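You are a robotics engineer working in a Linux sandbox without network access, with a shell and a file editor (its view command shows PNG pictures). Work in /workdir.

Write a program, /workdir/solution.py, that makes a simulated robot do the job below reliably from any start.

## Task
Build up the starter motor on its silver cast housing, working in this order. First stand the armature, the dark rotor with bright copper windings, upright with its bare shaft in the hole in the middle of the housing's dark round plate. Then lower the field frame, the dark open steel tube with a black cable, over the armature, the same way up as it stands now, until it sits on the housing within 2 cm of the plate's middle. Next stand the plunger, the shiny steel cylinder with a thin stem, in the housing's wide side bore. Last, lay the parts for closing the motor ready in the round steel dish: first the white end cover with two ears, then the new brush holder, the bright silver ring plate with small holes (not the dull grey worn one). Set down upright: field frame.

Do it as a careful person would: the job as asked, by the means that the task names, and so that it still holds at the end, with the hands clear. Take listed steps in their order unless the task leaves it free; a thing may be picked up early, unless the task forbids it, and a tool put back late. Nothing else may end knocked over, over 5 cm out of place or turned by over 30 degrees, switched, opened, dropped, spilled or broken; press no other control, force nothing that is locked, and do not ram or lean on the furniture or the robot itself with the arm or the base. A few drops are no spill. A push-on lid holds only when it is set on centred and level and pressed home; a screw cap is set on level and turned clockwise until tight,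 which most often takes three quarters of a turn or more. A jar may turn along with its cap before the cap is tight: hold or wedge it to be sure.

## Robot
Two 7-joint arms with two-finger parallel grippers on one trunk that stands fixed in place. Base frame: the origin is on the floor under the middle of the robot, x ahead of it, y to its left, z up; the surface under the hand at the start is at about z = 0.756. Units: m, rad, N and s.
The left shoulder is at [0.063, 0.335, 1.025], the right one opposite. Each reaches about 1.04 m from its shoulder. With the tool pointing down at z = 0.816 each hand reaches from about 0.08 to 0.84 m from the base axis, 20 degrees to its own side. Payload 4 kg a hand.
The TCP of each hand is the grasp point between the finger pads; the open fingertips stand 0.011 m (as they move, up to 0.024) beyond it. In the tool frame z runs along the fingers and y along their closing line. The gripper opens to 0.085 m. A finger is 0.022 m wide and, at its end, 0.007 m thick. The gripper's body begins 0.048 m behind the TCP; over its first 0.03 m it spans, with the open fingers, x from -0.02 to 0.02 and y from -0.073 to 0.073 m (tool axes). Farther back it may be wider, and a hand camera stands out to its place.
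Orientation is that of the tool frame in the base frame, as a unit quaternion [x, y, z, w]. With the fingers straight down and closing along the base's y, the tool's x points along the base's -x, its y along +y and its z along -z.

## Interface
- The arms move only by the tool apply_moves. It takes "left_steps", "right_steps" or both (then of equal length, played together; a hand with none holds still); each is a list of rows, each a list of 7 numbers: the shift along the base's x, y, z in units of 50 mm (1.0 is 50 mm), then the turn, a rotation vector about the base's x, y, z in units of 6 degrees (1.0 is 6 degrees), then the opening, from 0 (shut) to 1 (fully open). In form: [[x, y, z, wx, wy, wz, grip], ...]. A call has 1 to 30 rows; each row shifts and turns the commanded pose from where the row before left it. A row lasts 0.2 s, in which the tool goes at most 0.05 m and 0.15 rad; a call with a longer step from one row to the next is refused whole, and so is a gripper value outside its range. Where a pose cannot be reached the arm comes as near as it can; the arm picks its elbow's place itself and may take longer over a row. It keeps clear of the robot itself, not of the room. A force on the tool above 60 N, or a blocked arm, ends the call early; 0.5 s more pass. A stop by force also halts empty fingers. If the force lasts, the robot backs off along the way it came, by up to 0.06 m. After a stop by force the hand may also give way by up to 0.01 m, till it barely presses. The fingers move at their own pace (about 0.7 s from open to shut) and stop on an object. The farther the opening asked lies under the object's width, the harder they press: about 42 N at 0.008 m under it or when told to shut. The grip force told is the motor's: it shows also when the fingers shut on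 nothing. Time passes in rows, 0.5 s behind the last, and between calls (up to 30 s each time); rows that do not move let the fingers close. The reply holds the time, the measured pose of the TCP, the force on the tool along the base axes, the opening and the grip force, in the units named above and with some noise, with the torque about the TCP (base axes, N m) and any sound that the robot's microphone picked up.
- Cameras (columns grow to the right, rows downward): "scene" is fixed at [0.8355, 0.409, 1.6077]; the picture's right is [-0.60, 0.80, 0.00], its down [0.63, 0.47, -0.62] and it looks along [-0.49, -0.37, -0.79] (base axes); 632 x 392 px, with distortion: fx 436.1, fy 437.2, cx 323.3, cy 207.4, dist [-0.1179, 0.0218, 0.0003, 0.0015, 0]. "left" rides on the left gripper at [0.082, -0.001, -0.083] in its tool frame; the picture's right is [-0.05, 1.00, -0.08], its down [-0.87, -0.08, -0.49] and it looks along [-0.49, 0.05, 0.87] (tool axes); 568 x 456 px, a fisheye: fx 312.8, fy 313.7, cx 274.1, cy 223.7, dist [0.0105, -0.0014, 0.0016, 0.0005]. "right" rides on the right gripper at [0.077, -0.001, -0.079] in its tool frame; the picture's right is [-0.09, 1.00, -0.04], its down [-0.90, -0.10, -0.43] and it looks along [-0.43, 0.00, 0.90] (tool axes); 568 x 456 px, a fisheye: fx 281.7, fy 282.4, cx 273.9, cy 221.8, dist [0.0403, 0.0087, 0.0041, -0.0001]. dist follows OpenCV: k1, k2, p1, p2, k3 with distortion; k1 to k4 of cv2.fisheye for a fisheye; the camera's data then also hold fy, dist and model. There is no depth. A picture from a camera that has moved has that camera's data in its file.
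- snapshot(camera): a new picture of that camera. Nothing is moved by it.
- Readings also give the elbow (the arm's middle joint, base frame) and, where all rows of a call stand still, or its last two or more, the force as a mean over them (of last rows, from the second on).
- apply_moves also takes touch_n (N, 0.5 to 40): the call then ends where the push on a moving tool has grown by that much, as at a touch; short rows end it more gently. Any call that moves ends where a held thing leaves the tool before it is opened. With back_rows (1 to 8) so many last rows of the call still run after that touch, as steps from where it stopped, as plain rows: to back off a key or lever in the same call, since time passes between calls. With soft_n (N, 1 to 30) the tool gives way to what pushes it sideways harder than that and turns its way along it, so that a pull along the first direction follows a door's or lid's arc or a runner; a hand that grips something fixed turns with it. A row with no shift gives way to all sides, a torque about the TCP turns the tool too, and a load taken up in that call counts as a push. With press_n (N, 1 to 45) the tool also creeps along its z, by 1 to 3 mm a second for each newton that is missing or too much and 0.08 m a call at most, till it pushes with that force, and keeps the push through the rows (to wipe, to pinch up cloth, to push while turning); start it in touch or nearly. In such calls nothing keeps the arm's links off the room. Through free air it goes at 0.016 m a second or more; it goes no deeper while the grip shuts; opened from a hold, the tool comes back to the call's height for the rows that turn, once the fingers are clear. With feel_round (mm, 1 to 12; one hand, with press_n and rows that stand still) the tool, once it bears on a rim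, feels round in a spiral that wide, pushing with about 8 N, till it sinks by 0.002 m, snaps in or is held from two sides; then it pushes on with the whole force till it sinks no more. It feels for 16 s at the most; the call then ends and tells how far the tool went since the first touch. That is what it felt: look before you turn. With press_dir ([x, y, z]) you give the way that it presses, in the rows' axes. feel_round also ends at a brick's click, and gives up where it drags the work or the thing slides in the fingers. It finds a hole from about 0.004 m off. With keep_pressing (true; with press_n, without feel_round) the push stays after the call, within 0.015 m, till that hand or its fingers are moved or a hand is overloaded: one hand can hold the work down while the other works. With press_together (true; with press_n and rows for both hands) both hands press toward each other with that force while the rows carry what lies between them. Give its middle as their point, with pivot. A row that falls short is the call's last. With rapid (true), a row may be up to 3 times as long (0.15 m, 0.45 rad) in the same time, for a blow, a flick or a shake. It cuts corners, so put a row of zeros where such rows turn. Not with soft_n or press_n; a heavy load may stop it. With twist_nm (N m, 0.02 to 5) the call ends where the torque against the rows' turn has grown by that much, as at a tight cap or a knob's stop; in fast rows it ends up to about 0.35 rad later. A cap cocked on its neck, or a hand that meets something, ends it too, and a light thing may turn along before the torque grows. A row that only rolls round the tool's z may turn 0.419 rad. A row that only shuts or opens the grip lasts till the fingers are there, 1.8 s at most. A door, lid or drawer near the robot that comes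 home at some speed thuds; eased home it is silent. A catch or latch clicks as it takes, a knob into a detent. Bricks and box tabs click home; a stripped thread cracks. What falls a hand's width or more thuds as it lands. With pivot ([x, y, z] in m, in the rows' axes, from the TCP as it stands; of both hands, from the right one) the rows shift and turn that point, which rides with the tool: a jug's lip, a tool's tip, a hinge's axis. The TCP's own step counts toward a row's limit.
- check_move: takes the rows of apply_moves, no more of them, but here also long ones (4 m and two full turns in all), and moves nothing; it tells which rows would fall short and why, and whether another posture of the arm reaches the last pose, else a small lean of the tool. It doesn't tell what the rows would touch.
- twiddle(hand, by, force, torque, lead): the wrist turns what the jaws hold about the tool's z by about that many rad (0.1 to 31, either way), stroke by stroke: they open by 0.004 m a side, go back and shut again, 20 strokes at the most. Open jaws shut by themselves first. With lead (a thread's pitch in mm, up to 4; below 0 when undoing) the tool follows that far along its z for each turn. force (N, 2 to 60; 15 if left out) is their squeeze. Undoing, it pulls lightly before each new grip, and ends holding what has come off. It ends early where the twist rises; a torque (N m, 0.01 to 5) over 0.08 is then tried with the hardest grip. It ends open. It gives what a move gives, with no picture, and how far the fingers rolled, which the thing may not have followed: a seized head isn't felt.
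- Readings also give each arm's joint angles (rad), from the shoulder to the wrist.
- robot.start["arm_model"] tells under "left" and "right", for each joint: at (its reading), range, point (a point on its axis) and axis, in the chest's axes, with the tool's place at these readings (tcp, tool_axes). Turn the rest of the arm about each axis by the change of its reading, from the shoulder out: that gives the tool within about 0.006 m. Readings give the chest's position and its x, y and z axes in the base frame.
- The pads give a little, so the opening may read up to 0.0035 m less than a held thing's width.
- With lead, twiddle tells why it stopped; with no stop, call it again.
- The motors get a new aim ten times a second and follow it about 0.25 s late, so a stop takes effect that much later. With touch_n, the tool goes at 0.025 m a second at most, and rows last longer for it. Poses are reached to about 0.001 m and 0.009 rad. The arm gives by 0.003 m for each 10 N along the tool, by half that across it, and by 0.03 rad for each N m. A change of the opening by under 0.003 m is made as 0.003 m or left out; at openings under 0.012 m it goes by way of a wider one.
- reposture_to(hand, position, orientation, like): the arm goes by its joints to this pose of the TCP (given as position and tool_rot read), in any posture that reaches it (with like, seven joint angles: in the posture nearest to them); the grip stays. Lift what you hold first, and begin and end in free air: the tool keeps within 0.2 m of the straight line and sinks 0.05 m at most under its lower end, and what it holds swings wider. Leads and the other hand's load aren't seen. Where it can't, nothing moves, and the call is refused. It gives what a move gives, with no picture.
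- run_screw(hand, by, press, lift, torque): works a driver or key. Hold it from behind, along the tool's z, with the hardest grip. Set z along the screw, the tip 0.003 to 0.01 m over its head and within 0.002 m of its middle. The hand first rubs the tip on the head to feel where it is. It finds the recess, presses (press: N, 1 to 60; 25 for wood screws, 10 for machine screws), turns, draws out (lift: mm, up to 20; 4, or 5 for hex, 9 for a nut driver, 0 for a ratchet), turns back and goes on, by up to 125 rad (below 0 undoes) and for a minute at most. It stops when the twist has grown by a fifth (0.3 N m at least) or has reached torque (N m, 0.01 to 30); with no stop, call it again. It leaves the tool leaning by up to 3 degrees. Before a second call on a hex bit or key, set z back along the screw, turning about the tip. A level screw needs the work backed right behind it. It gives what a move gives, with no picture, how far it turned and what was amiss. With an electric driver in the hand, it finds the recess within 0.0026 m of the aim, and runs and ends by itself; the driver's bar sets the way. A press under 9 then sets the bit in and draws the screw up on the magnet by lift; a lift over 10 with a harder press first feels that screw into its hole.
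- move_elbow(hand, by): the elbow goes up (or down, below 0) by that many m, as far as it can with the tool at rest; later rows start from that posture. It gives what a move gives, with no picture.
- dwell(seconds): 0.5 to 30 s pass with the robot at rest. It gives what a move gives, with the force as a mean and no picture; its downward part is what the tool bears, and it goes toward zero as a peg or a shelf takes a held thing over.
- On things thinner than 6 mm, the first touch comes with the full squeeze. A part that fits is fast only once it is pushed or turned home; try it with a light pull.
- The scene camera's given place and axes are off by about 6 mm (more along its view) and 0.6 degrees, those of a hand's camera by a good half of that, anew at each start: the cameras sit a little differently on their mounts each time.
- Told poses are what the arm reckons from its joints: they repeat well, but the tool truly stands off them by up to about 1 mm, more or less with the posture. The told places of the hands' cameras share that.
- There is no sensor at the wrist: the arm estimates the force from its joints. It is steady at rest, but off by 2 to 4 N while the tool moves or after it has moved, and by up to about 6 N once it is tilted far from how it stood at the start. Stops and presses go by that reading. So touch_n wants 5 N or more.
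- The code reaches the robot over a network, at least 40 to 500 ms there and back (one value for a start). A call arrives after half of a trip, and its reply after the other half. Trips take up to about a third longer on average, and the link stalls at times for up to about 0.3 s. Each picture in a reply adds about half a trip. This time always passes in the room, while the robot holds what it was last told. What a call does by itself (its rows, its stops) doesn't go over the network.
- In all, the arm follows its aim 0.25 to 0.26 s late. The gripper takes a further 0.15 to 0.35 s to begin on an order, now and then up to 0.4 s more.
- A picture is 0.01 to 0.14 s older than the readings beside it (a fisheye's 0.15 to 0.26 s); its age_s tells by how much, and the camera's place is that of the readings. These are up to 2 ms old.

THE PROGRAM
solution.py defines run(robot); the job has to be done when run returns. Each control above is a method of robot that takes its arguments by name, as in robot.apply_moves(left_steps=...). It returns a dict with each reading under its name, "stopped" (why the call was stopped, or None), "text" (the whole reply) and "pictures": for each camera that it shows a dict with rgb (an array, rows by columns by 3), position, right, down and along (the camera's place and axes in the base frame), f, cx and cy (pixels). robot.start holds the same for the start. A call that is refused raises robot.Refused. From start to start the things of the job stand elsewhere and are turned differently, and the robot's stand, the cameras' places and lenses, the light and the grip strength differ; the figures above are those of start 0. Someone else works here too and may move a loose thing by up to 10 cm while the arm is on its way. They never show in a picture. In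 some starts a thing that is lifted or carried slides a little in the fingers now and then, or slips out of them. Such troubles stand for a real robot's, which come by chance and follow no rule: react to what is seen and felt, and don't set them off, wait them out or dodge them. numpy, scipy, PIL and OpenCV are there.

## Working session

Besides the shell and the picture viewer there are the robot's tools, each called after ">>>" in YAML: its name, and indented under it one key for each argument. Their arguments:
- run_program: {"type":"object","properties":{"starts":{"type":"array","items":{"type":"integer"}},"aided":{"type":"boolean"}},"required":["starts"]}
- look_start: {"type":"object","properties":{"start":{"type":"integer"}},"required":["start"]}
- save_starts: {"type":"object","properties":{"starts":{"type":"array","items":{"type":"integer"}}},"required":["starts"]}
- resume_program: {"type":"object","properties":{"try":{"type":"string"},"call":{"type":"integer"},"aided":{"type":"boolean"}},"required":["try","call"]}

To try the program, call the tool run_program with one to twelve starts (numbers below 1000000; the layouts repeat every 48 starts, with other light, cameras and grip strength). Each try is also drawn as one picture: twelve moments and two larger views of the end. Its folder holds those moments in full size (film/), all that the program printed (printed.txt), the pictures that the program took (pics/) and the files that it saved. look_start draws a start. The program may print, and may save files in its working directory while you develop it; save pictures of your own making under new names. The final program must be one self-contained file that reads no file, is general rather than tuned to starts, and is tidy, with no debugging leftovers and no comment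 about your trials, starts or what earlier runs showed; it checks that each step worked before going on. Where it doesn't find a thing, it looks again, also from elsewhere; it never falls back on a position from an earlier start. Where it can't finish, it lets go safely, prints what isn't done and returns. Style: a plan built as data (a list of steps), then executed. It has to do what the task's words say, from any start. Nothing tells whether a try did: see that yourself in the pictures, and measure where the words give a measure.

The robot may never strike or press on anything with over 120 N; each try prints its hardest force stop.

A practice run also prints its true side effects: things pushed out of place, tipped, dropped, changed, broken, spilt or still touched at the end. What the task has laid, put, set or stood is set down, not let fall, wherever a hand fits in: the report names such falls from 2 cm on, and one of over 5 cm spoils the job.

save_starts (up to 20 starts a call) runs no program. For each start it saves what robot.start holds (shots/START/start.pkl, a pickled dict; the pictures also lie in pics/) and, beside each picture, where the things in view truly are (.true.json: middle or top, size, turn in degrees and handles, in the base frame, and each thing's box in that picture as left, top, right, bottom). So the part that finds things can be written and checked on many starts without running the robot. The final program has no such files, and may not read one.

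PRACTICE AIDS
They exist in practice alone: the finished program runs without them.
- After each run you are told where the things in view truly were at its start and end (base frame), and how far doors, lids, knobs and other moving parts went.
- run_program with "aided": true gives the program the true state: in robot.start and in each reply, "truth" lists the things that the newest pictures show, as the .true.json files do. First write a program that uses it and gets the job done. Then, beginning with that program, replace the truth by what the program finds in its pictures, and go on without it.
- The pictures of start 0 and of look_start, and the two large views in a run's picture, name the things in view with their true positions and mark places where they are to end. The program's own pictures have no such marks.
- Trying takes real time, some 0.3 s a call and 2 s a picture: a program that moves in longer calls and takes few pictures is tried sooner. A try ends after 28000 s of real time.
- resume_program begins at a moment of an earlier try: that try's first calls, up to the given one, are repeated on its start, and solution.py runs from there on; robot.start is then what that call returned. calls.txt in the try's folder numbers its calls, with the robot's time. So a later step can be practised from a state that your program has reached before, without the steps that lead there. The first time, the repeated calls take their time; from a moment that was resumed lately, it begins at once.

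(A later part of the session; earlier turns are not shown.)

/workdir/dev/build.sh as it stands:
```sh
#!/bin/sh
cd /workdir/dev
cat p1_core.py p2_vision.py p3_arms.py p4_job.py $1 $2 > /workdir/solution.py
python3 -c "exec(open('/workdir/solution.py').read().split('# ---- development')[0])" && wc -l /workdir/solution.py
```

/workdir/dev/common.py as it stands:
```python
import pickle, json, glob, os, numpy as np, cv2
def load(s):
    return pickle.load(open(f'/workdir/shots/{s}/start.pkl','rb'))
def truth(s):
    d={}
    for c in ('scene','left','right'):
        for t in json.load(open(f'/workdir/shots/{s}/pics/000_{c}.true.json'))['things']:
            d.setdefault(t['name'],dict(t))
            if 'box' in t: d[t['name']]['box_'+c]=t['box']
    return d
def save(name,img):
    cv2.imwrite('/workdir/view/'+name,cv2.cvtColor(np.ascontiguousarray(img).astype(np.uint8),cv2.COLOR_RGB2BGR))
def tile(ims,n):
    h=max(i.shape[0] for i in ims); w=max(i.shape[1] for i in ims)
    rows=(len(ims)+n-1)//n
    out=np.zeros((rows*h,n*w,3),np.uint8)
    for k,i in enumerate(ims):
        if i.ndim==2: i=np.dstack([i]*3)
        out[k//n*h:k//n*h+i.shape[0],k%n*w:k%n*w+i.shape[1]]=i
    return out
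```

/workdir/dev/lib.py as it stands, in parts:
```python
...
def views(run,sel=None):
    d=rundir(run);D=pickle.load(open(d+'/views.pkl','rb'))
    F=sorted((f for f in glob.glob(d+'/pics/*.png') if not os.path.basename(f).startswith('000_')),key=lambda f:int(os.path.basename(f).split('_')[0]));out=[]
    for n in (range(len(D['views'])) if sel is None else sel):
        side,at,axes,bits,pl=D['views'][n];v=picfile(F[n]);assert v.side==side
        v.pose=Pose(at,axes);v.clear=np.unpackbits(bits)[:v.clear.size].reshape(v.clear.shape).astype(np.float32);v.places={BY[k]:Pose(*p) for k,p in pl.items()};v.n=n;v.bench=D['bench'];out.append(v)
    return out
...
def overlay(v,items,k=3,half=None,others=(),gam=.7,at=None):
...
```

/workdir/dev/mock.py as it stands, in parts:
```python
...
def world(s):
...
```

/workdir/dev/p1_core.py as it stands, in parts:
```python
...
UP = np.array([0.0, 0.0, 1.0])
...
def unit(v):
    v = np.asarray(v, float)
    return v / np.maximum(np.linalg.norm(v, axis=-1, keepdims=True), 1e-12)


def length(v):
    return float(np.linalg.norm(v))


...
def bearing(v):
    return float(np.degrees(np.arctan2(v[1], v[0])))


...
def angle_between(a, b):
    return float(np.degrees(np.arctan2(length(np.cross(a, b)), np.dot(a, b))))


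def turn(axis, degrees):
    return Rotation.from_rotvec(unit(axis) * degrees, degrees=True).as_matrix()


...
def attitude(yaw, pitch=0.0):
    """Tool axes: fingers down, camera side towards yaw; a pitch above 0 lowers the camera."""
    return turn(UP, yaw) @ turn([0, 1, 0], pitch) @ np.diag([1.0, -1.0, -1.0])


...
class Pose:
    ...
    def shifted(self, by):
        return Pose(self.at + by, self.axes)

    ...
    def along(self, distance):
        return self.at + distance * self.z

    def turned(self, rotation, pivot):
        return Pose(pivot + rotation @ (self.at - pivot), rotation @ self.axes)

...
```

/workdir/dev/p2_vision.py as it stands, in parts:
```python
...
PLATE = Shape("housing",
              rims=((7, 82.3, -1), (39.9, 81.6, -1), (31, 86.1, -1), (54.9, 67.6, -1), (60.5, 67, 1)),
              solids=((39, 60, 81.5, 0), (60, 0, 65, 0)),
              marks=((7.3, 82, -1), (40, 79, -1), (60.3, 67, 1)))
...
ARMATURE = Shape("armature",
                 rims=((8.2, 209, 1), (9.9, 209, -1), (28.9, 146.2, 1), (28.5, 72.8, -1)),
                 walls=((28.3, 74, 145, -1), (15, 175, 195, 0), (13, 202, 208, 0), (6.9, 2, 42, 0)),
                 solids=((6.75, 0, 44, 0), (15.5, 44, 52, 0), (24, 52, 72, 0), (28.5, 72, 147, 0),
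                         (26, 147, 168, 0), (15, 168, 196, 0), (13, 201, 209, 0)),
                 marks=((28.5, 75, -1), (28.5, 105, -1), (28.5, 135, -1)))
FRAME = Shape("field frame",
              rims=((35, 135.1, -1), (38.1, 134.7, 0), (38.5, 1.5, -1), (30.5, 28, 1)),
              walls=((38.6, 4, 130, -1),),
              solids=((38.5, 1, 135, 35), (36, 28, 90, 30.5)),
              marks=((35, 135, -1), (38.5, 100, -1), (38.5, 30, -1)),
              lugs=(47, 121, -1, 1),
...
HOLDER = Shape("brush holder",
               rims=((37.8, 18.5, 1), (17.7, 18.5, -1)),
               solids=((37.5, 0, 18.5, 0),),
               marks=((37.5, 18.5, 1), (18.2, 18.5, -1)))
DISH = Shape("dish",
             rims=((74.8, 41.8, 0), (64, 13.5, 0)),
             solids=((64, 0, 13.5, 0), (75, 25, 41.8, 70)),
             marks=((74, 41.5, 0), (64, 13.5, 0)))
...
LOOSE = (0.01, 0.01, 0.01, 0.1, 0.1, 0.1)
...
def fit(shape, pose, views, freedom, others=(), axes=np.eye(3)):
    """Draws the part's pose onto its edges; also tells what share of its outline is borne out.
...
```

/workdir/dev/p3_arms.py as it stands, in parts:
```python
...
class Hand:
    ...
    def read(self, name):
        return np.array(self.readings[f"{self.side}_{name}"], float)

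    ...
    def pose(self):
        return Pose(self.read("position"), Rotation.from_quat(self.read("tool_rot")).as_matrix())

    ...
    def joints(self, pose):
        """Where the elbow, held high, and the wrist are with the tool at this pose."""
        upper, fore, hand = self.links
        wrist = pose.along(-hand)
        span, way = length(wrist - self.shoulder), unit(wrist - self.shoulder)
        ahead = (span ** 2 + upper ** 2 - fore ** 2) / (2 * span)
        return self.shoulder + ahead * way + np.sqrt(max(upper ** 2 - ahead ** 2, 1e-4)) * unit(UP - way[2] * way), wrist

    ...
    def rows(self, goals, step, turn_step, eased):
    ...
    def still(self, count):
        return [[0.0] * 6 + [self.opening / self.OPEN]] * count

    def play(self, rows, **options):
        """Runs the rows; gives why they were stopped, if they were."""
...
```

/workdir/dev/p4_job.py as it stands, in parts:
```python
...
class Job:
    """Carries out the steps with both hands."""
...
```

```bash
cd /workdir/dev; cat > x_block.py <<'E'

def run(robot):
    job = Job(robot); h = job.hands[1]; h.opening = 0.062
    np.set_printoptions(precision=2, suppress=True, linewidth=200)
    def show(tag): print(tag, h.pose.at*1000, h.pose.z*57.3, 'q', np.degrees(h.read('joint angles')).round(0), 'F', h.read('wrist_force'), 'el', h.read('elbow'))
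    show('start')
    print([np.degrees(r).round(0).tolist() for r in h.readings['arm_model']['right']['range']])
    for i in range(8):
        r = h.play(h.rows([h.pose.shifted(0.012 * UP)], 0.004, 2, False) + h.still(1)); show(str(r)[:40])
E
./build.sh x_block.py; grep -n "arm_model" -r /workdir/dev/explore*.py | head -3; python3 - <<'E'
import pickle,numpy as np
s=pickle.load(open('/workdir/shots/3/start.pkl','rb'))
m=s['arm_model']['right']
for k,v in m.items(): print(k,np.round(np.array(v,float),3).tolist() if k!='range' else v)
E
```

```text
1134 /workdir/solution.py
at [0.106, 0.357, -0.573, 1.387, 0.192, 1.452, 2.468]
range [[-3.05433, 3.05433], [-2.19911, 2.19911], [-3.05433, 3.05433], [0.03491, 2.53073], [-3.05433, 3.05433], [-2.04204, 2.04204], [-3.05433, 3.05433]]
point [[0.06, -0.33, -0.128], [0.061, -0.335, 0.0], [0.134, -0.334, 0.197], [0.204, -0.321, 0.395], [0.362, -0.187, 0.372], [0.444, -0.121, 0.36], [0.444, -0.121, 0.192]]
axis [[0.0, 0.0, 1.0], [-0.106, 0.994, 0.0], [-0.348, -0.037, -0.937], [-0.595, 0.781, 0.19], [-0.776, -0.619, 0.117], [-0.624, 0.782, 0.0], [-0.0, -0.001, 1.0]]
slides [0.0, 0.0, 0.0, 0.0, 0.0, 0.0, 0.0]
tcp [0.444, -0.121, 0.05]
tool_axes [[-1.0, 0.0, -0.0], [0.0, 1.0, 0.001], [0.0, 0.001, -1.0]]
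```

>>> resume_program:
  try: "009_start3"
  call: 71

```text
start 3: the program crashed; ended at 136 s after 0 calls; force stops 0; side effects: field frame is still touched; picture: runs/010_start3/film.png
truly, at the start (base frame, m): armature middle [0.486, -0.228, 0.864], turned 8.0 degrees; housing bearing bore top [0.625, -0.048, 0.799], turned -87.0 degrees; field frame middle [0.621, 0.229, 0.826], turned -87.0 degrees; field frame seat top [0.625, -0.048, 0.841], turned -87.0 degrees; solenoid plunger middle [0.498, -0.151, 0.77], turned -85.0 degrees; end cover middle [0.692, 0.368, 0.778], turned -178.0 degrees; screw dish top [0.489, 0.254, 0.773], turned -84.0 degrees; brush holder middle [0.449, 0.045, 0.768], turned 0.0 degrees; drive housing middle [0.604, -0.002, 0.802], turned -87.0 degrees; number one carbon brush middle [0.47, 0.045, 0.767], slid to -0.0 (shut 0.0, open 0.007); number two carbon brush middle [0.449, 0.066, 0.767], slid to -0.0 (shut 0.0, open 0.007); field lead middle [0.584, 0.176, 0.8]; steel parts dish middle [0.489, 0.254, 0.78], turned -84.0 degrees
truly, at the end (base frame, m): armature middle [0.625, -0.048, 0.904], turned 56.0 degrees; field frame middle [0.621, 0.229, 0.826], turned -87.0 degrees; solenoid plunger middle [0.498, -0.151, 0.77], turned -85.0 degrees; end cover middle [0.692, 0.368, 0.778], turned -178.0 degrees; screw dish top [0.489, 0.254, 0.773], turned -84.0 degrees; brush holder middle [0.449, 0.045, 0.768], turned 0.0 degrees; field lead middle [0.584, 0.176, 0.8]; steel parts dish middle [0.489, 0.254, 0.78], turned -84.0 degrees; drive housing middle [0.604, -0.002, 0.802], turned -87.0 degrees; large impact socket middle [0.958, 0.361, 0.778], turned -35.0 degrees; empty pail middle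 [0.547, 0.741, 0.87], turned 83.0 degrees; empty pail handle middle [0.556, 0.813, 0.899], turned to -0.0 degrees (shut 0.0, open 236.0); regulator board middle [0.905, 0.495, 0.762], turned -153.0 degrees; nut driver middle [0.72, 0.58, 0.772], turned -127.0 degrees; small impact socket middle [1.005, 0.396, 0.78], turned -114.0 degrees
truly, parts that move: number one carbon brush slides from 0 (shut) to 7 (open) mm: -0 at the start, -0 to -0 on the way, -0 at the end; number two carbon brush slides from 0 (shut) to 7 (open) mm: -0 at the start, -0 to -0 on the way, -0 at the end; empty pail handle turns from 0 (shut) to 236 (open) degrees: -0 at the start, -0 to -0 on the way, -0 at the end
Traceback (most recent call last):
  File "solution.py", line 1128, in run
    job = Job(robot); h = job.hands[1]; h.opening = 0.062
  File "solution.py", line 864, in __init__
    self.hands = left, right = Hand(robot, "left", readings), Hand(robot, "right", readings)
                               ~~~~^^^^^^^^^^^^^^^^^^^^^^^^^
  File "solution.py", line 556, in __init__
    self.mount = self.pose.inverse() @ View(readings["pictures"][side], side).told
                                            ~~~~~~~~~~~~~~~~~~~~^^^^^^
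KeyError: 'left'
```

```bash
cd /workdir/dev; cat > x_block.py <<'E'

def run(robot):
    import pickle
    robot.start.setdefault('arm_model', pickle.load(open('/workdir/shots/3/start.pkl','rb'))['arm_model']) if 'arm_model' not in robot.start else None
    robot.start['pictures'] = {s: robot.snapshot(camera=s)['pictures'][s] for s in ('left','right')}
    job = Job(robot); h = job.hands[1]; h.opening = 0.062
    np.set_printoptions(precision=2, suppress=True, linewidth=200)
    def show(tag): print(tag, h.pose.at*1000, h.pose.z*57.3, 'q', np.degrees(h.read('joint angles')).round(0), 'F', h.read('wrist_force'), 'el', h.read('elbow'))
    show('start')
    for i in range(8):
        r = h.play(h.rows([h.pose.shifted(0.012 * UP)], 0.004, 2, False) + h.still(1)); show(str(r)[:40])
E
./build.sh x_block.py
```

```text
1136 /workdir/solution.py
```

>>> resume_program:
  try: "009_start3"
  call: 71

```text
start 3: the program ran to its end; ended at 150 s after 10 calls; force stops 0; side effects: field frame is still touched; picture: runs/011_start3/film.png
truly, at the start (base frame, m): armature middle [0.486, -0.228, 0.864], turned 8.0 degrees; housing bearing bore top [0.625, -0.048, 0.799], turned -87.0 degrees; field frame middle [0.621, 0.229, 0.826], turned -87.0 degrees; field frame seat top [0.625, -0.048, 0.841], turned -87.0 degrees; solenoid plunger middle [0.498, -0.151, 0.77], turned -85.0 degrees; end cover middle [0.692, 0.368, 0.778], turned -178.0 degrees; screw dish top [0.489, 0.254, 0.773], turned -84.0 degrees; brush holder middle [0.449, 0.045, 0.768], turned 0.0 degrees; drive housing middle [0.604, -0.002, 0.802], turned -87.0 degrees; number one carbon brush middle [0.47, 0.045, 0.767], slid to -0.0 (shut 0.0, open 0.007); number two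 carbon brush middle [0.449, 0.066, 0.767], slid to -0.0 (shut 0.0, open 0.007); field lead middle [0.584, 0.176, 0.8]; steel parts dish middle [0.489, 0.254, 0.78], turned -84.0 degrees
truly, at the end (base frame, m): armature middle [0.625, -0.048, 0.904], turned 56.0 degrees; field frame middle [0.615, 0.221, 0.827], turned -86.0 degrees; solenoid plunger middle [0.498, -0.151, 0.77], turned -85.0 degrees; end cover middle [0.692, 0.368, 0.778], turned -178.0 degrees; screw dish top [0.489, 0.254, 0.773], turned -84.0 degrees; brush holder middle [0.449, 0.045, 0.768], turned 0.0 degrees; field lead middle [0.578, 0.169, 0.8]; steel parts dish middle [0.489, 0.254, 0.78], turned -84.0 degrees; drive housing middle [0.604, -0.002, 0.802], turned -87.0 degrees; number four carbon brush middle [0.449, 0.024, 0.767], slid to -0.0 (shut 0.0, open 0.007); large impact socket middle [0.958, 0.361, 0.778], turned -35.0 degrees; empty pail middle [0.547, 0.741, 0.87], turned 83.0 degrees; empty pail handle middle [0.556, 0.813, 0.899], turned to -0.0 degrees (shut 0.0, open 236.0); regulator board middle [0.905, 0.495, 0.762], turned -153.0 degrees; nut driver middle [0.72, 0.58, 0.772], turned -127.0 degrees; small impact socket middle [1.005, 0.396, 0.78], turned -114.0 degrees
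truly, parts that move: number one carbon brush slides from 0 (shut) to 7 (open) mm: -0 at the start, -0 to -0 on the way, -0 at the end; number two carbon brush slides from 0 (shut) to 7 (open) mm: -0 at the start, -0 to -0 on the way, -0 at the end; number four carbon brush slides from 0 (shut) to 7 (open) mm: -0 at the start, -0 to -0 on the way, -0 at the end; empty pail handle turns from 0 (shut) to 236 (open) degrees: -0 at the start, -0 to -0 on the way, -0 at the end
start [620.8 236.6 874.2] [ 31.34  28.77 -38.39] q [49. 52.  5. 79.  2.  1. -7.] F [-2.7  1.6  2.7] el [ 0.28 -0.09  1.29]
None [620.1 235.6 874.4] [ 30.82  28.2  -39.22] q [49. 51.  4. 78.  2.  3. -7.] F [-3.6  2.9 -7.4] el [ 0.28 -0.09  1.29]
None [619.5 234.6 875.4] [ 30.39  28.1  -39.62] q [48. 51.  4. 78.  2.  4. -7.] F [-1.8  4.6 -7. ] el [ 0.28 -0.09  1.29]
stopped in row 5 (right hand): the arm w [619.9 235.4 875.3] [ 30.21  27.63 -40.09] q [48. 51.  4. 77.  2.  6. -7.] F [-1.7  4.8 -2.6] el [ 0.28 -0.09  1.29]
None [617.9 233.2 876.5] [ 29.78  27.27 -40.66] q [48. 51.  4. 77.  2.  7. -7.] F [-1.2  4.2 -9.5] el [ 0.28 -0.09  1.29]
None [616.7 231.7 877. ] [ 29.31  26.82 -41.29] q [48. 51.  4. 76.  2.  9. -7.] F [ -1.6   4.  -10.1] el [ 0.28 -0.09  1.29]
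stopped in row 5 (right hand): the arm w [617.7 231.9 876.7] [ 29.07  26.42 -41.71] q [48. 51.  4. 76.  2. 10. -6.] F [-0.3  4.7 -4.2] el [ 0.28 -0.09  1.29]
None [615.  230.  877.8] [ 28.64  26.   -42.27] q [48. 51.  4. 76.  2. 12. -6.] F [  0.3   4.5 -10. ] el [ 0.28 -0.09  1.29]
None [614.2 228.6 878.1] [ 28.26  25.51 -42.82] q [48. 51.  3. 75.  2. 13. -6.] F [ -0.3   5.3 -10.4] el [ 0.28 -0.09  1.29]
```

```bash
cd /workdir/dev; grep -h 'foot' ../runs/009_start*/log.txt | awk '$3>12 && $4!="T"' | sed 's/.*F \(\[[^]]*\]\) \(w[0-9.]*\).*/\2 \1/' | sort | tr '\n' ';'; cat > x_block.py <<'E'

def run(robot):
    import pickle
    robot.start.setdefault('arm_model', pickle.load(open('/workdir/shots/3/start.pkl','rb'))['arm_model']) if 'arm_model' not in robot.start else None
    robot.start['pictures'] = {s: robot.snapshot(camera=s)['pictures'][s] for s in ('left','right')}
    job = Job(robot); h = job.hands[1]; h.opening = 0.062
    np.set_printoptions(precision=1, suppress=True, linewidth=200)
    def show(tag):
        e, w, t = h.read('elbow') - h.shoulder, h.pose.along(-h.links[2]) - h.shoulder, h.pose.at - h.shoulder
        u = unit(e[:2]); tau = (19.5*e + 19.5*w + 27.3*t)[:2] @ u
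        print(tag, h.pose.at*1000, f'p{angle_between(h.pose.z,-UP):.0f}', 'q', np.degrees(h.read('joint angles')).round(0), 'F', h.read('wrist_force')[2], f'r{length(t[:2]):.3f} tau {tau:.1f}')
    show('start'); p = h.pose; u = unit((p.at - h.shoulder) * [1, 1, 0])
    def to(g, s=0.006):
        r = h.play(h.rows([g], s, 2, False) + h.still(2)); return str(r)[:7]
    for i in range(1, 8):
        g = p.shifted(-0.02 * i * u); to(g); to(g)
        r = to(g.shifted(0.03 * UP), 0.008); show(r)
    g = g.shifted(0.12 * UP); show(to(g, 0.024))
    for a in (15, 25, 35, 42):
        show(to(g.turned(turn(g.axes[:, 1], a), g.at)))
    print(robot.move_elbow(hand='right', by=-0.1)['text'][:300]); h.play(h.still(1)); show('elbow')
    print(robot.move_elbow(hand='right', by=0.3)['text'][:300]); h.play(h.still(1)); show('elbow')
E
./build.sh x_block.py
```

```text
w22.4 [ 0.5 -1.7 -0.4];w22.4 [ 0.8 -2.8 -2.5];w22.4 [-0.7  1.8 -0.4];w31.6 [  0.6   1.2 -13. ];w31.6 [ -1.8   0.9 -10.6];w31.7 [-0.7  1.4 -8.3];w32.0 [ 0.4 -1.5 -7.9];w36.0 [-1.1  0.2  0. ];w36.0 [-1.3 -1.7 -1.8];w73.6 [-2.4 -0.5 -2. ];w75.1 [-1.2  0.3 -0.6];w76.8 [  1.4   2.  -17.6];w76.8 [ 0.2  3.  -6.7];w76.8 [ 1.   1.3 -8.1];w76.8 [-2.   3.5 -7.5];w76.8 [-2.6  3.1 -6.3];w78.8 [  0.7  -1.1 -16.9];w78.8 [ -1.1  -0.4 -17. ];w78.9 [  0.4  -0.5 -15.6];1147 /workdir/solution.py
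```

>>> resume_program:
  try: "009_start3"
  call: 71

```text
start 3: the program ran to its end; ended at 189 s after 32 calls; force stops 0; side effects: field frame is still touched; picture: runs/012_start3/film.png
truly, at the start (base frame, m): armature middle [0.486, -0.228, 0.864], turned 8.0 degrees; housing bearing bore top [0.625, -0.048, 0.799], turned -87.0 degrees; field frame middle [0.621, 0.229, 0.826], turned -87.0 degrees; field frame seat top [0.625, -0.048, 0.841], turned -87.0 degrees; solenoid plunger middle [0.498, -0.151, 0.77], turned -85.0 degrees; end cover middle [0.692, 0.368, 0.778], turned -178.0 degrees; screw dish top [0.489, 0.254, 0.773], turned -84.0 degrees; brush holder middle [0.449, 0.045, 0.768], turned 0.0 degrees; drive housing middle [0.604, -0.002, 0.802], turned -87.0 degrees; number one carbon brush middle [0.47, 0.045, 0.767], slid to -0.0 (shut 0.0, open 0.007); number two carbon brush middle [0.449, 0.066, 0.767], slid to -0.0 (shut 0.0, open 0.007); field lead middle [0.584, 0.176, 0.8]; steel parts dish middle [0.489, 0.254, 0.78], turned -84.0 degrees
truly, at the end (base frame, m): armature middle [0.625, -0.048, 0.904], turned 56.0 degrees; housing bearing bore top [0.625, -0.048, 0.799], turned -87.0 degrees; field frame middle [0.52, 0.118, 0.867], turned -88.0 degrees; field frame seat top [0.625, -0.048, 0.841], turned -87.0 degrees; solenoid plunger middle [0.498, -0.151, 0.77], turned -85.0 degrees; end cover middle [0.692, 0.368, 0.778], turned -178.0 degrees; screw dish top [0.482, 0.255, 0.773], turned -89.0 degrees; brush holder middle [0.44, 0.035, 0.768], turned 9.0 degrees; field lead middle [0.482, 0.066, 0.84]; number four carbon brush middle [0.443, 0.014, 0.767], slid to -0.0 (shut 0.0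, open 0.007); drive housing middle [0.604, -0.002, 0.802], turned -87.0 degrees; steel parts dish middle [0.482, 0.255, 0.78], turned -89.0 degrees; empty pail middle [0.547, 0.741, 0.87], turned 83.0 degrees; empty pail handle middle [0.556, 0.813, 0.899], turned to -0.0 degrees (shut 0.0, open 236.0)
truly, parts that move: number one carbon brush slides from 0 (shut) to 7 (open) mm: -0 at the start, -0 to -0 on the way, -0 at the end; number two carbon brush slides from 0 (shut) to 7 (open) mm: -0 at the start, -0 to -0 on the way, -0 at the end; number four carbon brush slides from 0 (shut) to 7 (open) mm: -0 at the start, -0 to -0 on the way, -0 at the end; empty pail handle turns from 0 (shut) to 236 (open) degrees: -0 at the start, -0 to -0 on the way, -0 at the end
start [620.8 236.6 874.2] p48 q [49. 52.  5. 79.  2.  1. -7.] F 2.7 r0.801 tau 39.4
stopped [604.2 220.4 874.8] p46 q [49. 49.  5. 83.  2.  3. -7.] F -1.1 r0.777 tau 38.3
None [588.8 203.2 878.6] p46 q [50. 46.  6. 88.  1.  0. -7.] F -10.6 r0.754 tau 37.0
None [574.6 190.5 891.8] p47 q [50. 43.  5. 93.  1. -3. -7.] F -11.2 r0.735 tau 35.7
None [560.8 174.1 887.4] p46 q [50. 42.  5. 97.  2. -4. -6.] F -0.6 r0.714 tau 34.6
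None [543.2 157.5 876. ] p45 q [ 50.  41.   5. 102.   1.  -7.  -7.] F -12.0 r0.690 tau 33.4
None [535.7 150.3 909. ] p48 q [ 51.  36.   6. 105.   1.  -9.  -6.] F -13.8 r0.679 tau 32.2
None [521.3 135.7 899.3] p48 q [ 51.  36.   7. 109.   0. -13.  -6.] F -13.7 r0.659 tau 31.2
None [522.4 137.4 995. ] p48 q [ 51.  26.   6. 103.   1.   3.  -5.] F -15.0 r0.661 tau 30.1
None [524.3 135.8 994. ] p63 q [ 54.  29.   9. 116.  -1. -27.  -5.] F -11.1 r0.661 tau 29.4
None [518.5 130.1 972.3] p69 q [ 56.  34.  12. 123.  -3. -45.  -6.] F -13.9 r0.653 tau 29.4
stopped [515.8 124.3 948.7] p68 q [ 55.  37.  11. 124.  -3. -48.  -6.] F -12.9 r0.647 tau 29.5
stopped [511.6 118.8 923.9] p68 q [ 55.  41.  10. 125.  -5. -53.  -5.] F -10.1 r0.640 tau 29.5
t: 183.9
left_position: [0.3929, 0.5343, 1.1348]
left_tool_rot: [1.0, 0.0, -0.001, 0.0]
left_wrist_force: [-1.0, 0.6, 0.2]
left_ft_torque: [0.03, -0.03, 0.03]
left_gripper_width: 0.0851
left_grip_force: 0.1
left_joint angles: [0.112, 0.22, 0.871, 1.391, -0.166, 1.607, 0.742]
left_elbow: [0.1569, 0.3
elbow [511.1 117.2 921. ] p68 q [ 10.  60. -58. 124. -23. -68.  53.] F -11.6 r0.639 tau 26.5
t: 188.3
left_position: [0.3928, 0.5343, 1.1348]
left_tool_rot: [1.0, 0.0, -0.001, 0.0]
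left_wrist_force: [-0.5, 0.5, 1.7]
left_ft_torque: [0.04, 0.03, 0.04]
left_gripper_width: 0.0851
left_grip_force: 0.1
left_joint angles: [0.112, 0.22, 0.871, 1.391, -0.166, 1.607, 0.74]
left_elbow: [0.1569, 0.327
elbow [509.9 116.9 920.1] p68 q [ 21.  49. -38. 125. -19. -61.  34.] F -11.4 r0.637 tau 28.1
```

```bash
cd /workdir/dev; cat > t11.py <<'E'
from mock import *
def tau(h,p,W):
    e,w=h.joints(p);u=unit((w-h.shoulder)[:2]);return (19.5*e+19.5*w+(10.8+W)*p.at-(49.8+W)*h.shoulder)[:2]@u
for s in range(48):
    if 'drive housing' not in truth(s): continue
    job=world(s);sc=job.scene;out=[]
    for h in job.hands:
        o=[]
        for at,z in ((sc.places[FRAME].at,.115),(sc.places[PLATE].at,.197),(sc.places[PLATE].at,.39)):
            p=Pose(at+z*UP,attitude(bearing(at-h.shoulder),-48));o.append(tau(h,p,16.5))
        out.append(o)
    h=job.hands[1];a=[tau(h,Pose(at+z*UP,attitude(bearing(at-h.shoulder),pt)),11) for pt in(0,-25) for at,z in ((sc.places[ARMATURE].at,.2),(sc.places[PLATE].at,.24))]
    if np.max(out,1).min()>32.3: print(s,np.array(out).ravel(),f'{np.max(out,1).min():.1f}',np.array(a))
E
python3 t11.py
```

```text
2 [29.8 35.6 34.4 35.6 25.1 22.8] 35.6 [22.2 28.4 17.9 23.9]
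4 [28.4 33.6 32.3 32.8 21.2 18.6] 32.8 [21.8 24.8 17.4 20.2]
6 [28.8 32.4 30.9 33.2 23.4 21. ] 32.4 [20.8 26.9 16.4 22.3]
10 [25.5 33.2 31.8 38.7 25.3 23.1] 33.2 [24.  28.8 19.6 24.2]
13 [27.8 32.8 31.3 34.5 23.6 21.1] 32.8 [21.6 27.  17.2 22.4]
17 [27.4 34.2 32.8 32.7 21.8 19.1] 32.7 [18.2 25.2 13.8 20.7]
18 [26.9 32.6 31.1 36.4 27.  24.9] 32.6 [18.9 30.3 14.4 25.7]
21 [30.1 37.  36.  35.4 24.2 21.9] 35.4 [17.4 27.7 12.9 23.1]
26 [30.1 35.4 34.1 34.5 25.3 23. ] 34.5 [25.2 28.6 20.9 24.1]
27 [29.1 34.3 33.  32.5 23.8 21.4] 32.5 [22.7 27.2 18.4 22.7]
31 [27.2 34.4 33.1 33.1 25.2 22.8] 33.1 [28.5 28.5 24.2 23.9]
35 [27.2 34.9 33.6 33.6 25.9 23.6] 33.6 [19.1 29.2 14.7 24.6]
36 [28.  32.4 30.9 37.8 27.6 25.5] 32.4 [24.5 30.9 20.2 26.3]
37 [30.  36.5 35.4 33.  24.3 21.9] 33.0 [23.  27.7 18.7 23.2]
38 [28.6 34.3 33.1 36.2 26.7 24.7] 34.3 [22.1 30.2 17.7 25.6]
47 [26.3 33.1 31.6 35.2 25.3 23. ] 33.1 [17.3 28.7 12.9 24.1]
```

```bash
cd /workdir/dev; grep -n look ../runs/009_start16/log.txt | awk '$2>305 && $2<350'; grep look ../runs/009_start0/log.txt | awk '$1>526 && $1<545'; cat > t12.py <<'E'
from lib import *
ims=[]
import glob as G
def V(name,sel):
    global rundir
    import lib; lib.rundir=lambda r:'/workdir/runs/'+name
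    return views(0,sel)
for v in V('009_start0',[35,36]): ims.append(overlay(v,list(v.places.items()),2,130,at=v.places[HOLDER].at))
for v in V('009_start16',[38,39,40,41]): ims.append(overlay(v,list(v.places.items()),2,130,at=v.places[DISH].along(.04)))
save('a.png',tile(ims,3))
E
python3 t12.py
```

```text
198: 312.9    look 34 left
207: 326.6    look 35 left
216: 335.6    look 36 left
222: 340.0    look 37 left
224: 343.0    look 38 left
226: 347.6    look 39 left
 527.6    look 85 left
 531.8    look 86 left
 535.3    look 87 left
 538.8    look 88 left
 543.9    look 89 left
```

View /workdir/view/a.png

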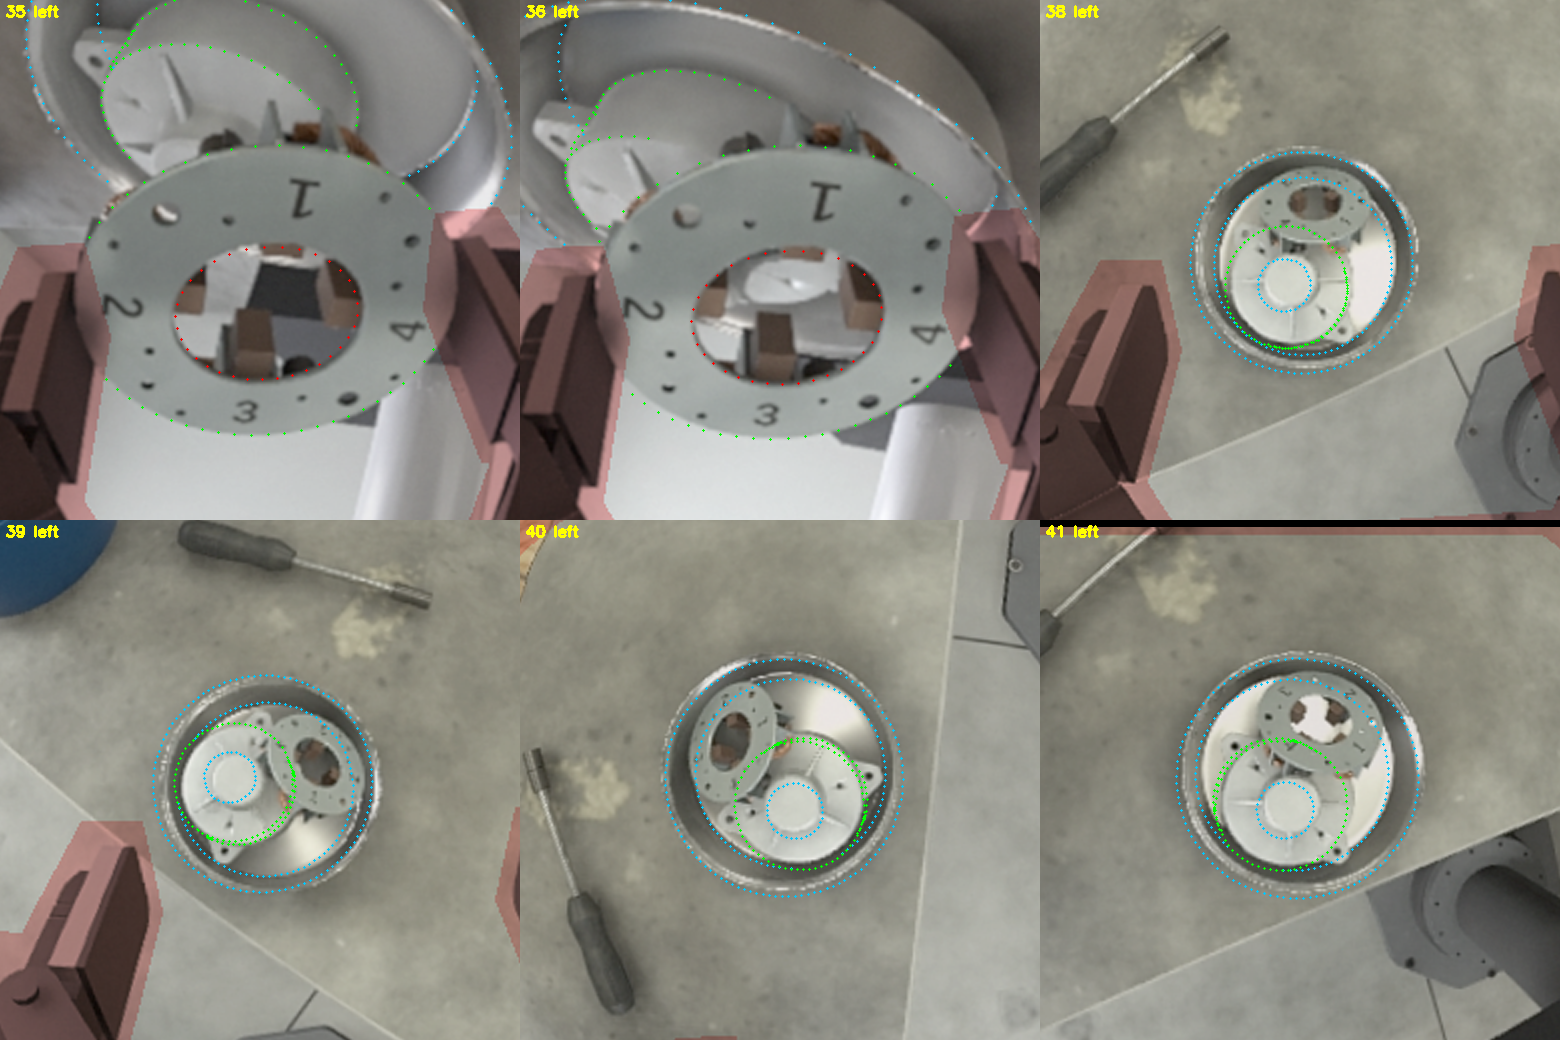

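```bash
cd /workdir/runs; awk '$1>137 && $1<190' 009_start21/log.txt | grep -v '^        \|look\|confirm\|seat' | cut -c1-170; awk '$1>228 && $1<247' 009_start21/log.txt | grep 'TRUTH sol\| T ' | cut -c1-170; grep -h 'TRUTH sol' 009_start0/log.txt | tail -1
```

```text
 138.7        r 4   [648.1  88.6 877.4] z[  0.2  42.6 -38.4] x90 F [-2.  -1.2 -0.7] w78.4 e11  
 149.5        r 43   [ 599.3 -219.  1150.1] z[ 30.  -30.1 -38.4] x-45 F [  1.4   2.  -17.6] w76.8 e3 foot [ 599.9 -220.1 1033.6] z[ 0.1  0.  57.3] x15 
 154.3        l 20   [ 587.4    2.1 1229.8] z[  0.4 -53.9 -19.5] x-90 F [0.7 1.7 0. ] w85.2 e5  
 154.3    hold [-85.7   0.2  79. ] z[ 42.6  -0.1 -38.4] x-69 -> [-67.    0.4 109.2] z[ 29.8  -0.  -48.9] x-64 [0.81, 0.67, 0.62, 0.42, 0.42, 0.42]
 154.3       TRUTH field frame [0.618, -0.227, 1.093] 33.0 16 [1.014, 1.171]
 157.2        r 8   [ 600.5 -218.2 1150. ] z[ 21.1 -21.8 -48.6] x-45 F [  0.8   0.  -18.3] w76.8 e3 foot [ 600.6 -219.5 1021.9] z[-0.3  0.5 57.3] x15 
 158.5        r 3   [ 600.6 -218.1 1149. ] z[ 21.1 -21.6 -48.7] x-45 F [ -0.5   1.1 -17.9] w76.8 e3 foot [ 600.5 -219.  1020.9] z[-0.2  0.4 57.3] x15 
 158.5    hold [-67.    0.4 109.2] z[ 29.8  -0.  -48.9] x-64 -> [-68.4   0.2 111. ] z[ 30.2  -0.  -48.7] x-64 [0.89, 0.88, 0.88, 0.87, 0.87, 0.82]
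 158.5       TRUTH field frame [0.607, -0.214, 1.088] 32.0 0 [1.02, 1.155]
 160.6        r 4   [ 600.8 -218.1 1154.5] z[ 21.1 -21.6 -48.7] x-45 F [  0.5   0.5 -17.5] w76.8 e2 foot [ 600.7 -218.7 1024.1] z[ 0.1  0.1 57.3] x15 
 162.5        r 3   [ 599.7 -218.6 1155.2] z[ 21.  -21.5 -48.8] x-45 F [  0.7  -0.1 -18.7] w76.8 e3 foot [ 599.4 -218.9 1024.8] z[ 0.2 -0.  57.3] x15 
 163.8        r 3   [ 600.3 -218.2 1154.6] z[ 21.1 -21.6 -48.7] x-45 F [ -0.8   0.1 -18.7] w76.8 e2 foot [ 600.2 -218.8 1024.2] z[ 0.1  0.1 57.3] x15 
 174.5        r 47 T [ 600.  -218.7  975.8] z[ 21.1 -21.7 -48.6] x-45 F [  1.1   0.9 -12.4] w76.8 e4 foot [ 600.  -219.6  845.4] z[ 0.1  0.3 57.3] x15 touch
 176.1        r 5   [ 599.6 -218.8  978.9] z[ 21.1 -21.6 -48.7] x-45 F [  0.2  -0.3 -17.8] w76.8 e4 foot [ 599.5 -219.4  848.5] z[ 0.1  0.1 57.3] x15 
 176.1    hold [-68.4   0.2 111. ] z[ 30.2  -0.  -48.7] x-64 -> [-73.2   0.4 118.8] z[ 30.8   0.  -48.3] x-64 [0.8, 0.77, 0.73, 0.73, 0.73, 0.73]
 176.1       TRUTH field frame [0.606, -0.214, 0.918] 32.0 0 [0.85, 0.985]
 178.4        r 5   [ 599.5 -217.4  988.2] z[ 21.5 -21.8 -48.5] x-45 F [ -0.7  -1.4 -19.7] w76.8 e4 foot [ 600.1 -219.   848.7] z[ 0.3 -0.1 57.3] x15 
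 179.6        r 3   [ 600.3 -216.9  988.7] z[ 21.3 -22.  -48.5] x-45 F [ -1.   -2.  -18.3] w76.8 e4 foot [ 600.4 -218.9  849.2] z[ 0.4  0.1 57.3] x15 
 180.8        r 3   [ 600.3 -216.9  988.7] z[ 21.3 -22.  -48.5] x-45 F [ -0.8  -1.9 -18.4] w76.8 e4 foot [ 600.4 -218.9  849.2] z[ 0.4  0.1 57.3] x15 
 182.1        r 3   [ 600.9 -216.8  988.5] z[ 21.2 -21.9 -48.5] x-45 F [ -2.4  -1.5 -18. ] w76.8 e4 foot [ 600.7 -218.8  849. ] z[ 0.6  0.1 57.3] x15 
 183.8        r 4 T [ 601.5 -217.   976.1] z[ 21.2 -21.8 -48.5] x-45 F [  1.   -1.4 -11.8] w76.8 e4 foot [ 601.4 -218.7  836.6] z[ 0.5 -0.  57.3] x15 touch
 186.8        r 4   [ 601.3 -216.5  974.5] z[ 21.6 -21.5 -48.5] x-45 F [ 0.5 -1.1 -1.1] w85.2 e4  
 189.2        r 9   [ 602.  -216.  1039.5] z[ 21.5 -21.4 -48.6] x-45 F [-0.8  2.7 -5.6] w85.2 e3  
 189.2 SEATED field frame [0.65, 0.65, 0.65, 0.65, 0.65, 0.65] [0.6 0.5 0.3] z[ 0.6  0.6 57.3] x15
 189.2       TRUTH field frame [0.609, -0.212, 0.914] 32.0 2 [0.844, 0.983]
 229.5       TRUTH solenoid plunger [0.569, -0.109, 0.908] -14.0 2 [0.858, 0.959]
 242.5        l 20 T [ 551.4 -105.4  864.5] z[ 44.8 -12.1 -33.6] x-15 F [ 0.  -0.8  1.3] w22.4 e18 foot [ 568.5 -110.4  779. ] z[ 0.2  0.1 57.3] x-15 touch
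 246.8       TRUTH solenoid plunger [0.575, -0.107, 0.829] -14.0 14 [0.776, 0.881]
 225.7       TRUTH solenoid plunger [0.503, 0.013, 0.823] -92.0 13 [0.771, 0.876]
```

```bash
cd /workdir/dev; cat > t13.py <<'E'
from lib import *
import lib
def V(name,sel):
    lib.rundir=lambda r:'/workdir/runs/'+name
    return views(0,sel)
for s in range(0,12,2):
    a,b=truth(s),truth(s+48)
    print(s,[ (np.array(b[k]['centre'])-a[k]['centre'])*1000 for k in ('field frame','drive housing') if k in a and k in b])
from dataclasses import replace
for ro,ri in ((37.8,17.7),(37.5,18.3),(37.5,19),(38.2,18.5)):
    H=replace(HOLDER,rims=((ro,18.5,0),(ri,18.5,0)));print(ro,ri)
    for name,n,t in (('009_start0',35,[0.425, 0.311, 0.856]),('009_start0',36,[0.421, 0.315, 0.817]),('009_start16',35,[0.538, 0.264, 0.866]),('009_start16',34,[0.507, 0.069, 0.775]),('009_start0',34,[0.388, 0.121, 0.765])):
        v=V(name,[n])[0];p,s=fit(H,v.places[HOLDER],[v],LOOSE);p,s=fit(H,p,[v],LOOSE)
        print('   ',(p.along(.00925)-t)*1000,round(angle_between(p.z,UP)),round(s,2))
E
python3 t13.py
```

```text
0 [array([0., 0., 0.]), array([0., 0., 0.])]
2 [array([0., 0., 0.]), array([0., 0., 0.])]
4 [array([0., 0., 0.]), array([0., 0., 0.])]
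6 [array([0., 0., 0.]), array([0., 0., 0.])]
8 [array([0., 0., 0.]), array([0., 0., 0.])]
10 [array([0., 0., 0.]), array([0., 0., 0.])]
37.8 17.7
    [ 1.8 -1.6  2.3] 29 0.83
    [ 0.1 -1.   0.6] 32 0.88
    [-0.8 -0.6 -0.2] 31 0.72
    [-1.   0.1 -0.9] 0 0.85
    [-0.7  0.3  0.4] 1 0.95
37.5 18.3
    [-0.1 -0.3  1.3] 31 0.9
    [ 0.  -1.3  0.8] 32 0.87
    [ 0.5 -1.   0.7] 31 0.87
    [-0.6 -0.1 -0.2] 0 0.95
    [-0.3  0.1  1.3] 1 0.95
37.5 19
    [-0.6 -0.1  0.9] 31 0.73
    [-0.9 -1.2  0.3] 33 0.78
    [-1.5 -0.6 -0.6] 32 0.83
    [-0.5 -0.2  0.1] 0 0.73
    [-0.2  0.1  1.4] 1 0.6
38.2 18.5
    [-1.7  0.4  0.5] 31 0.9
    [-2.1 -0.3 -0.1] 32 0.86
    [-1.8 -0.2 -0.7] 31 0.9
    [-1.8  0.5 -3. ] 0 0.95
    [-1.7  0.9 -1.5] 1 0.95
```

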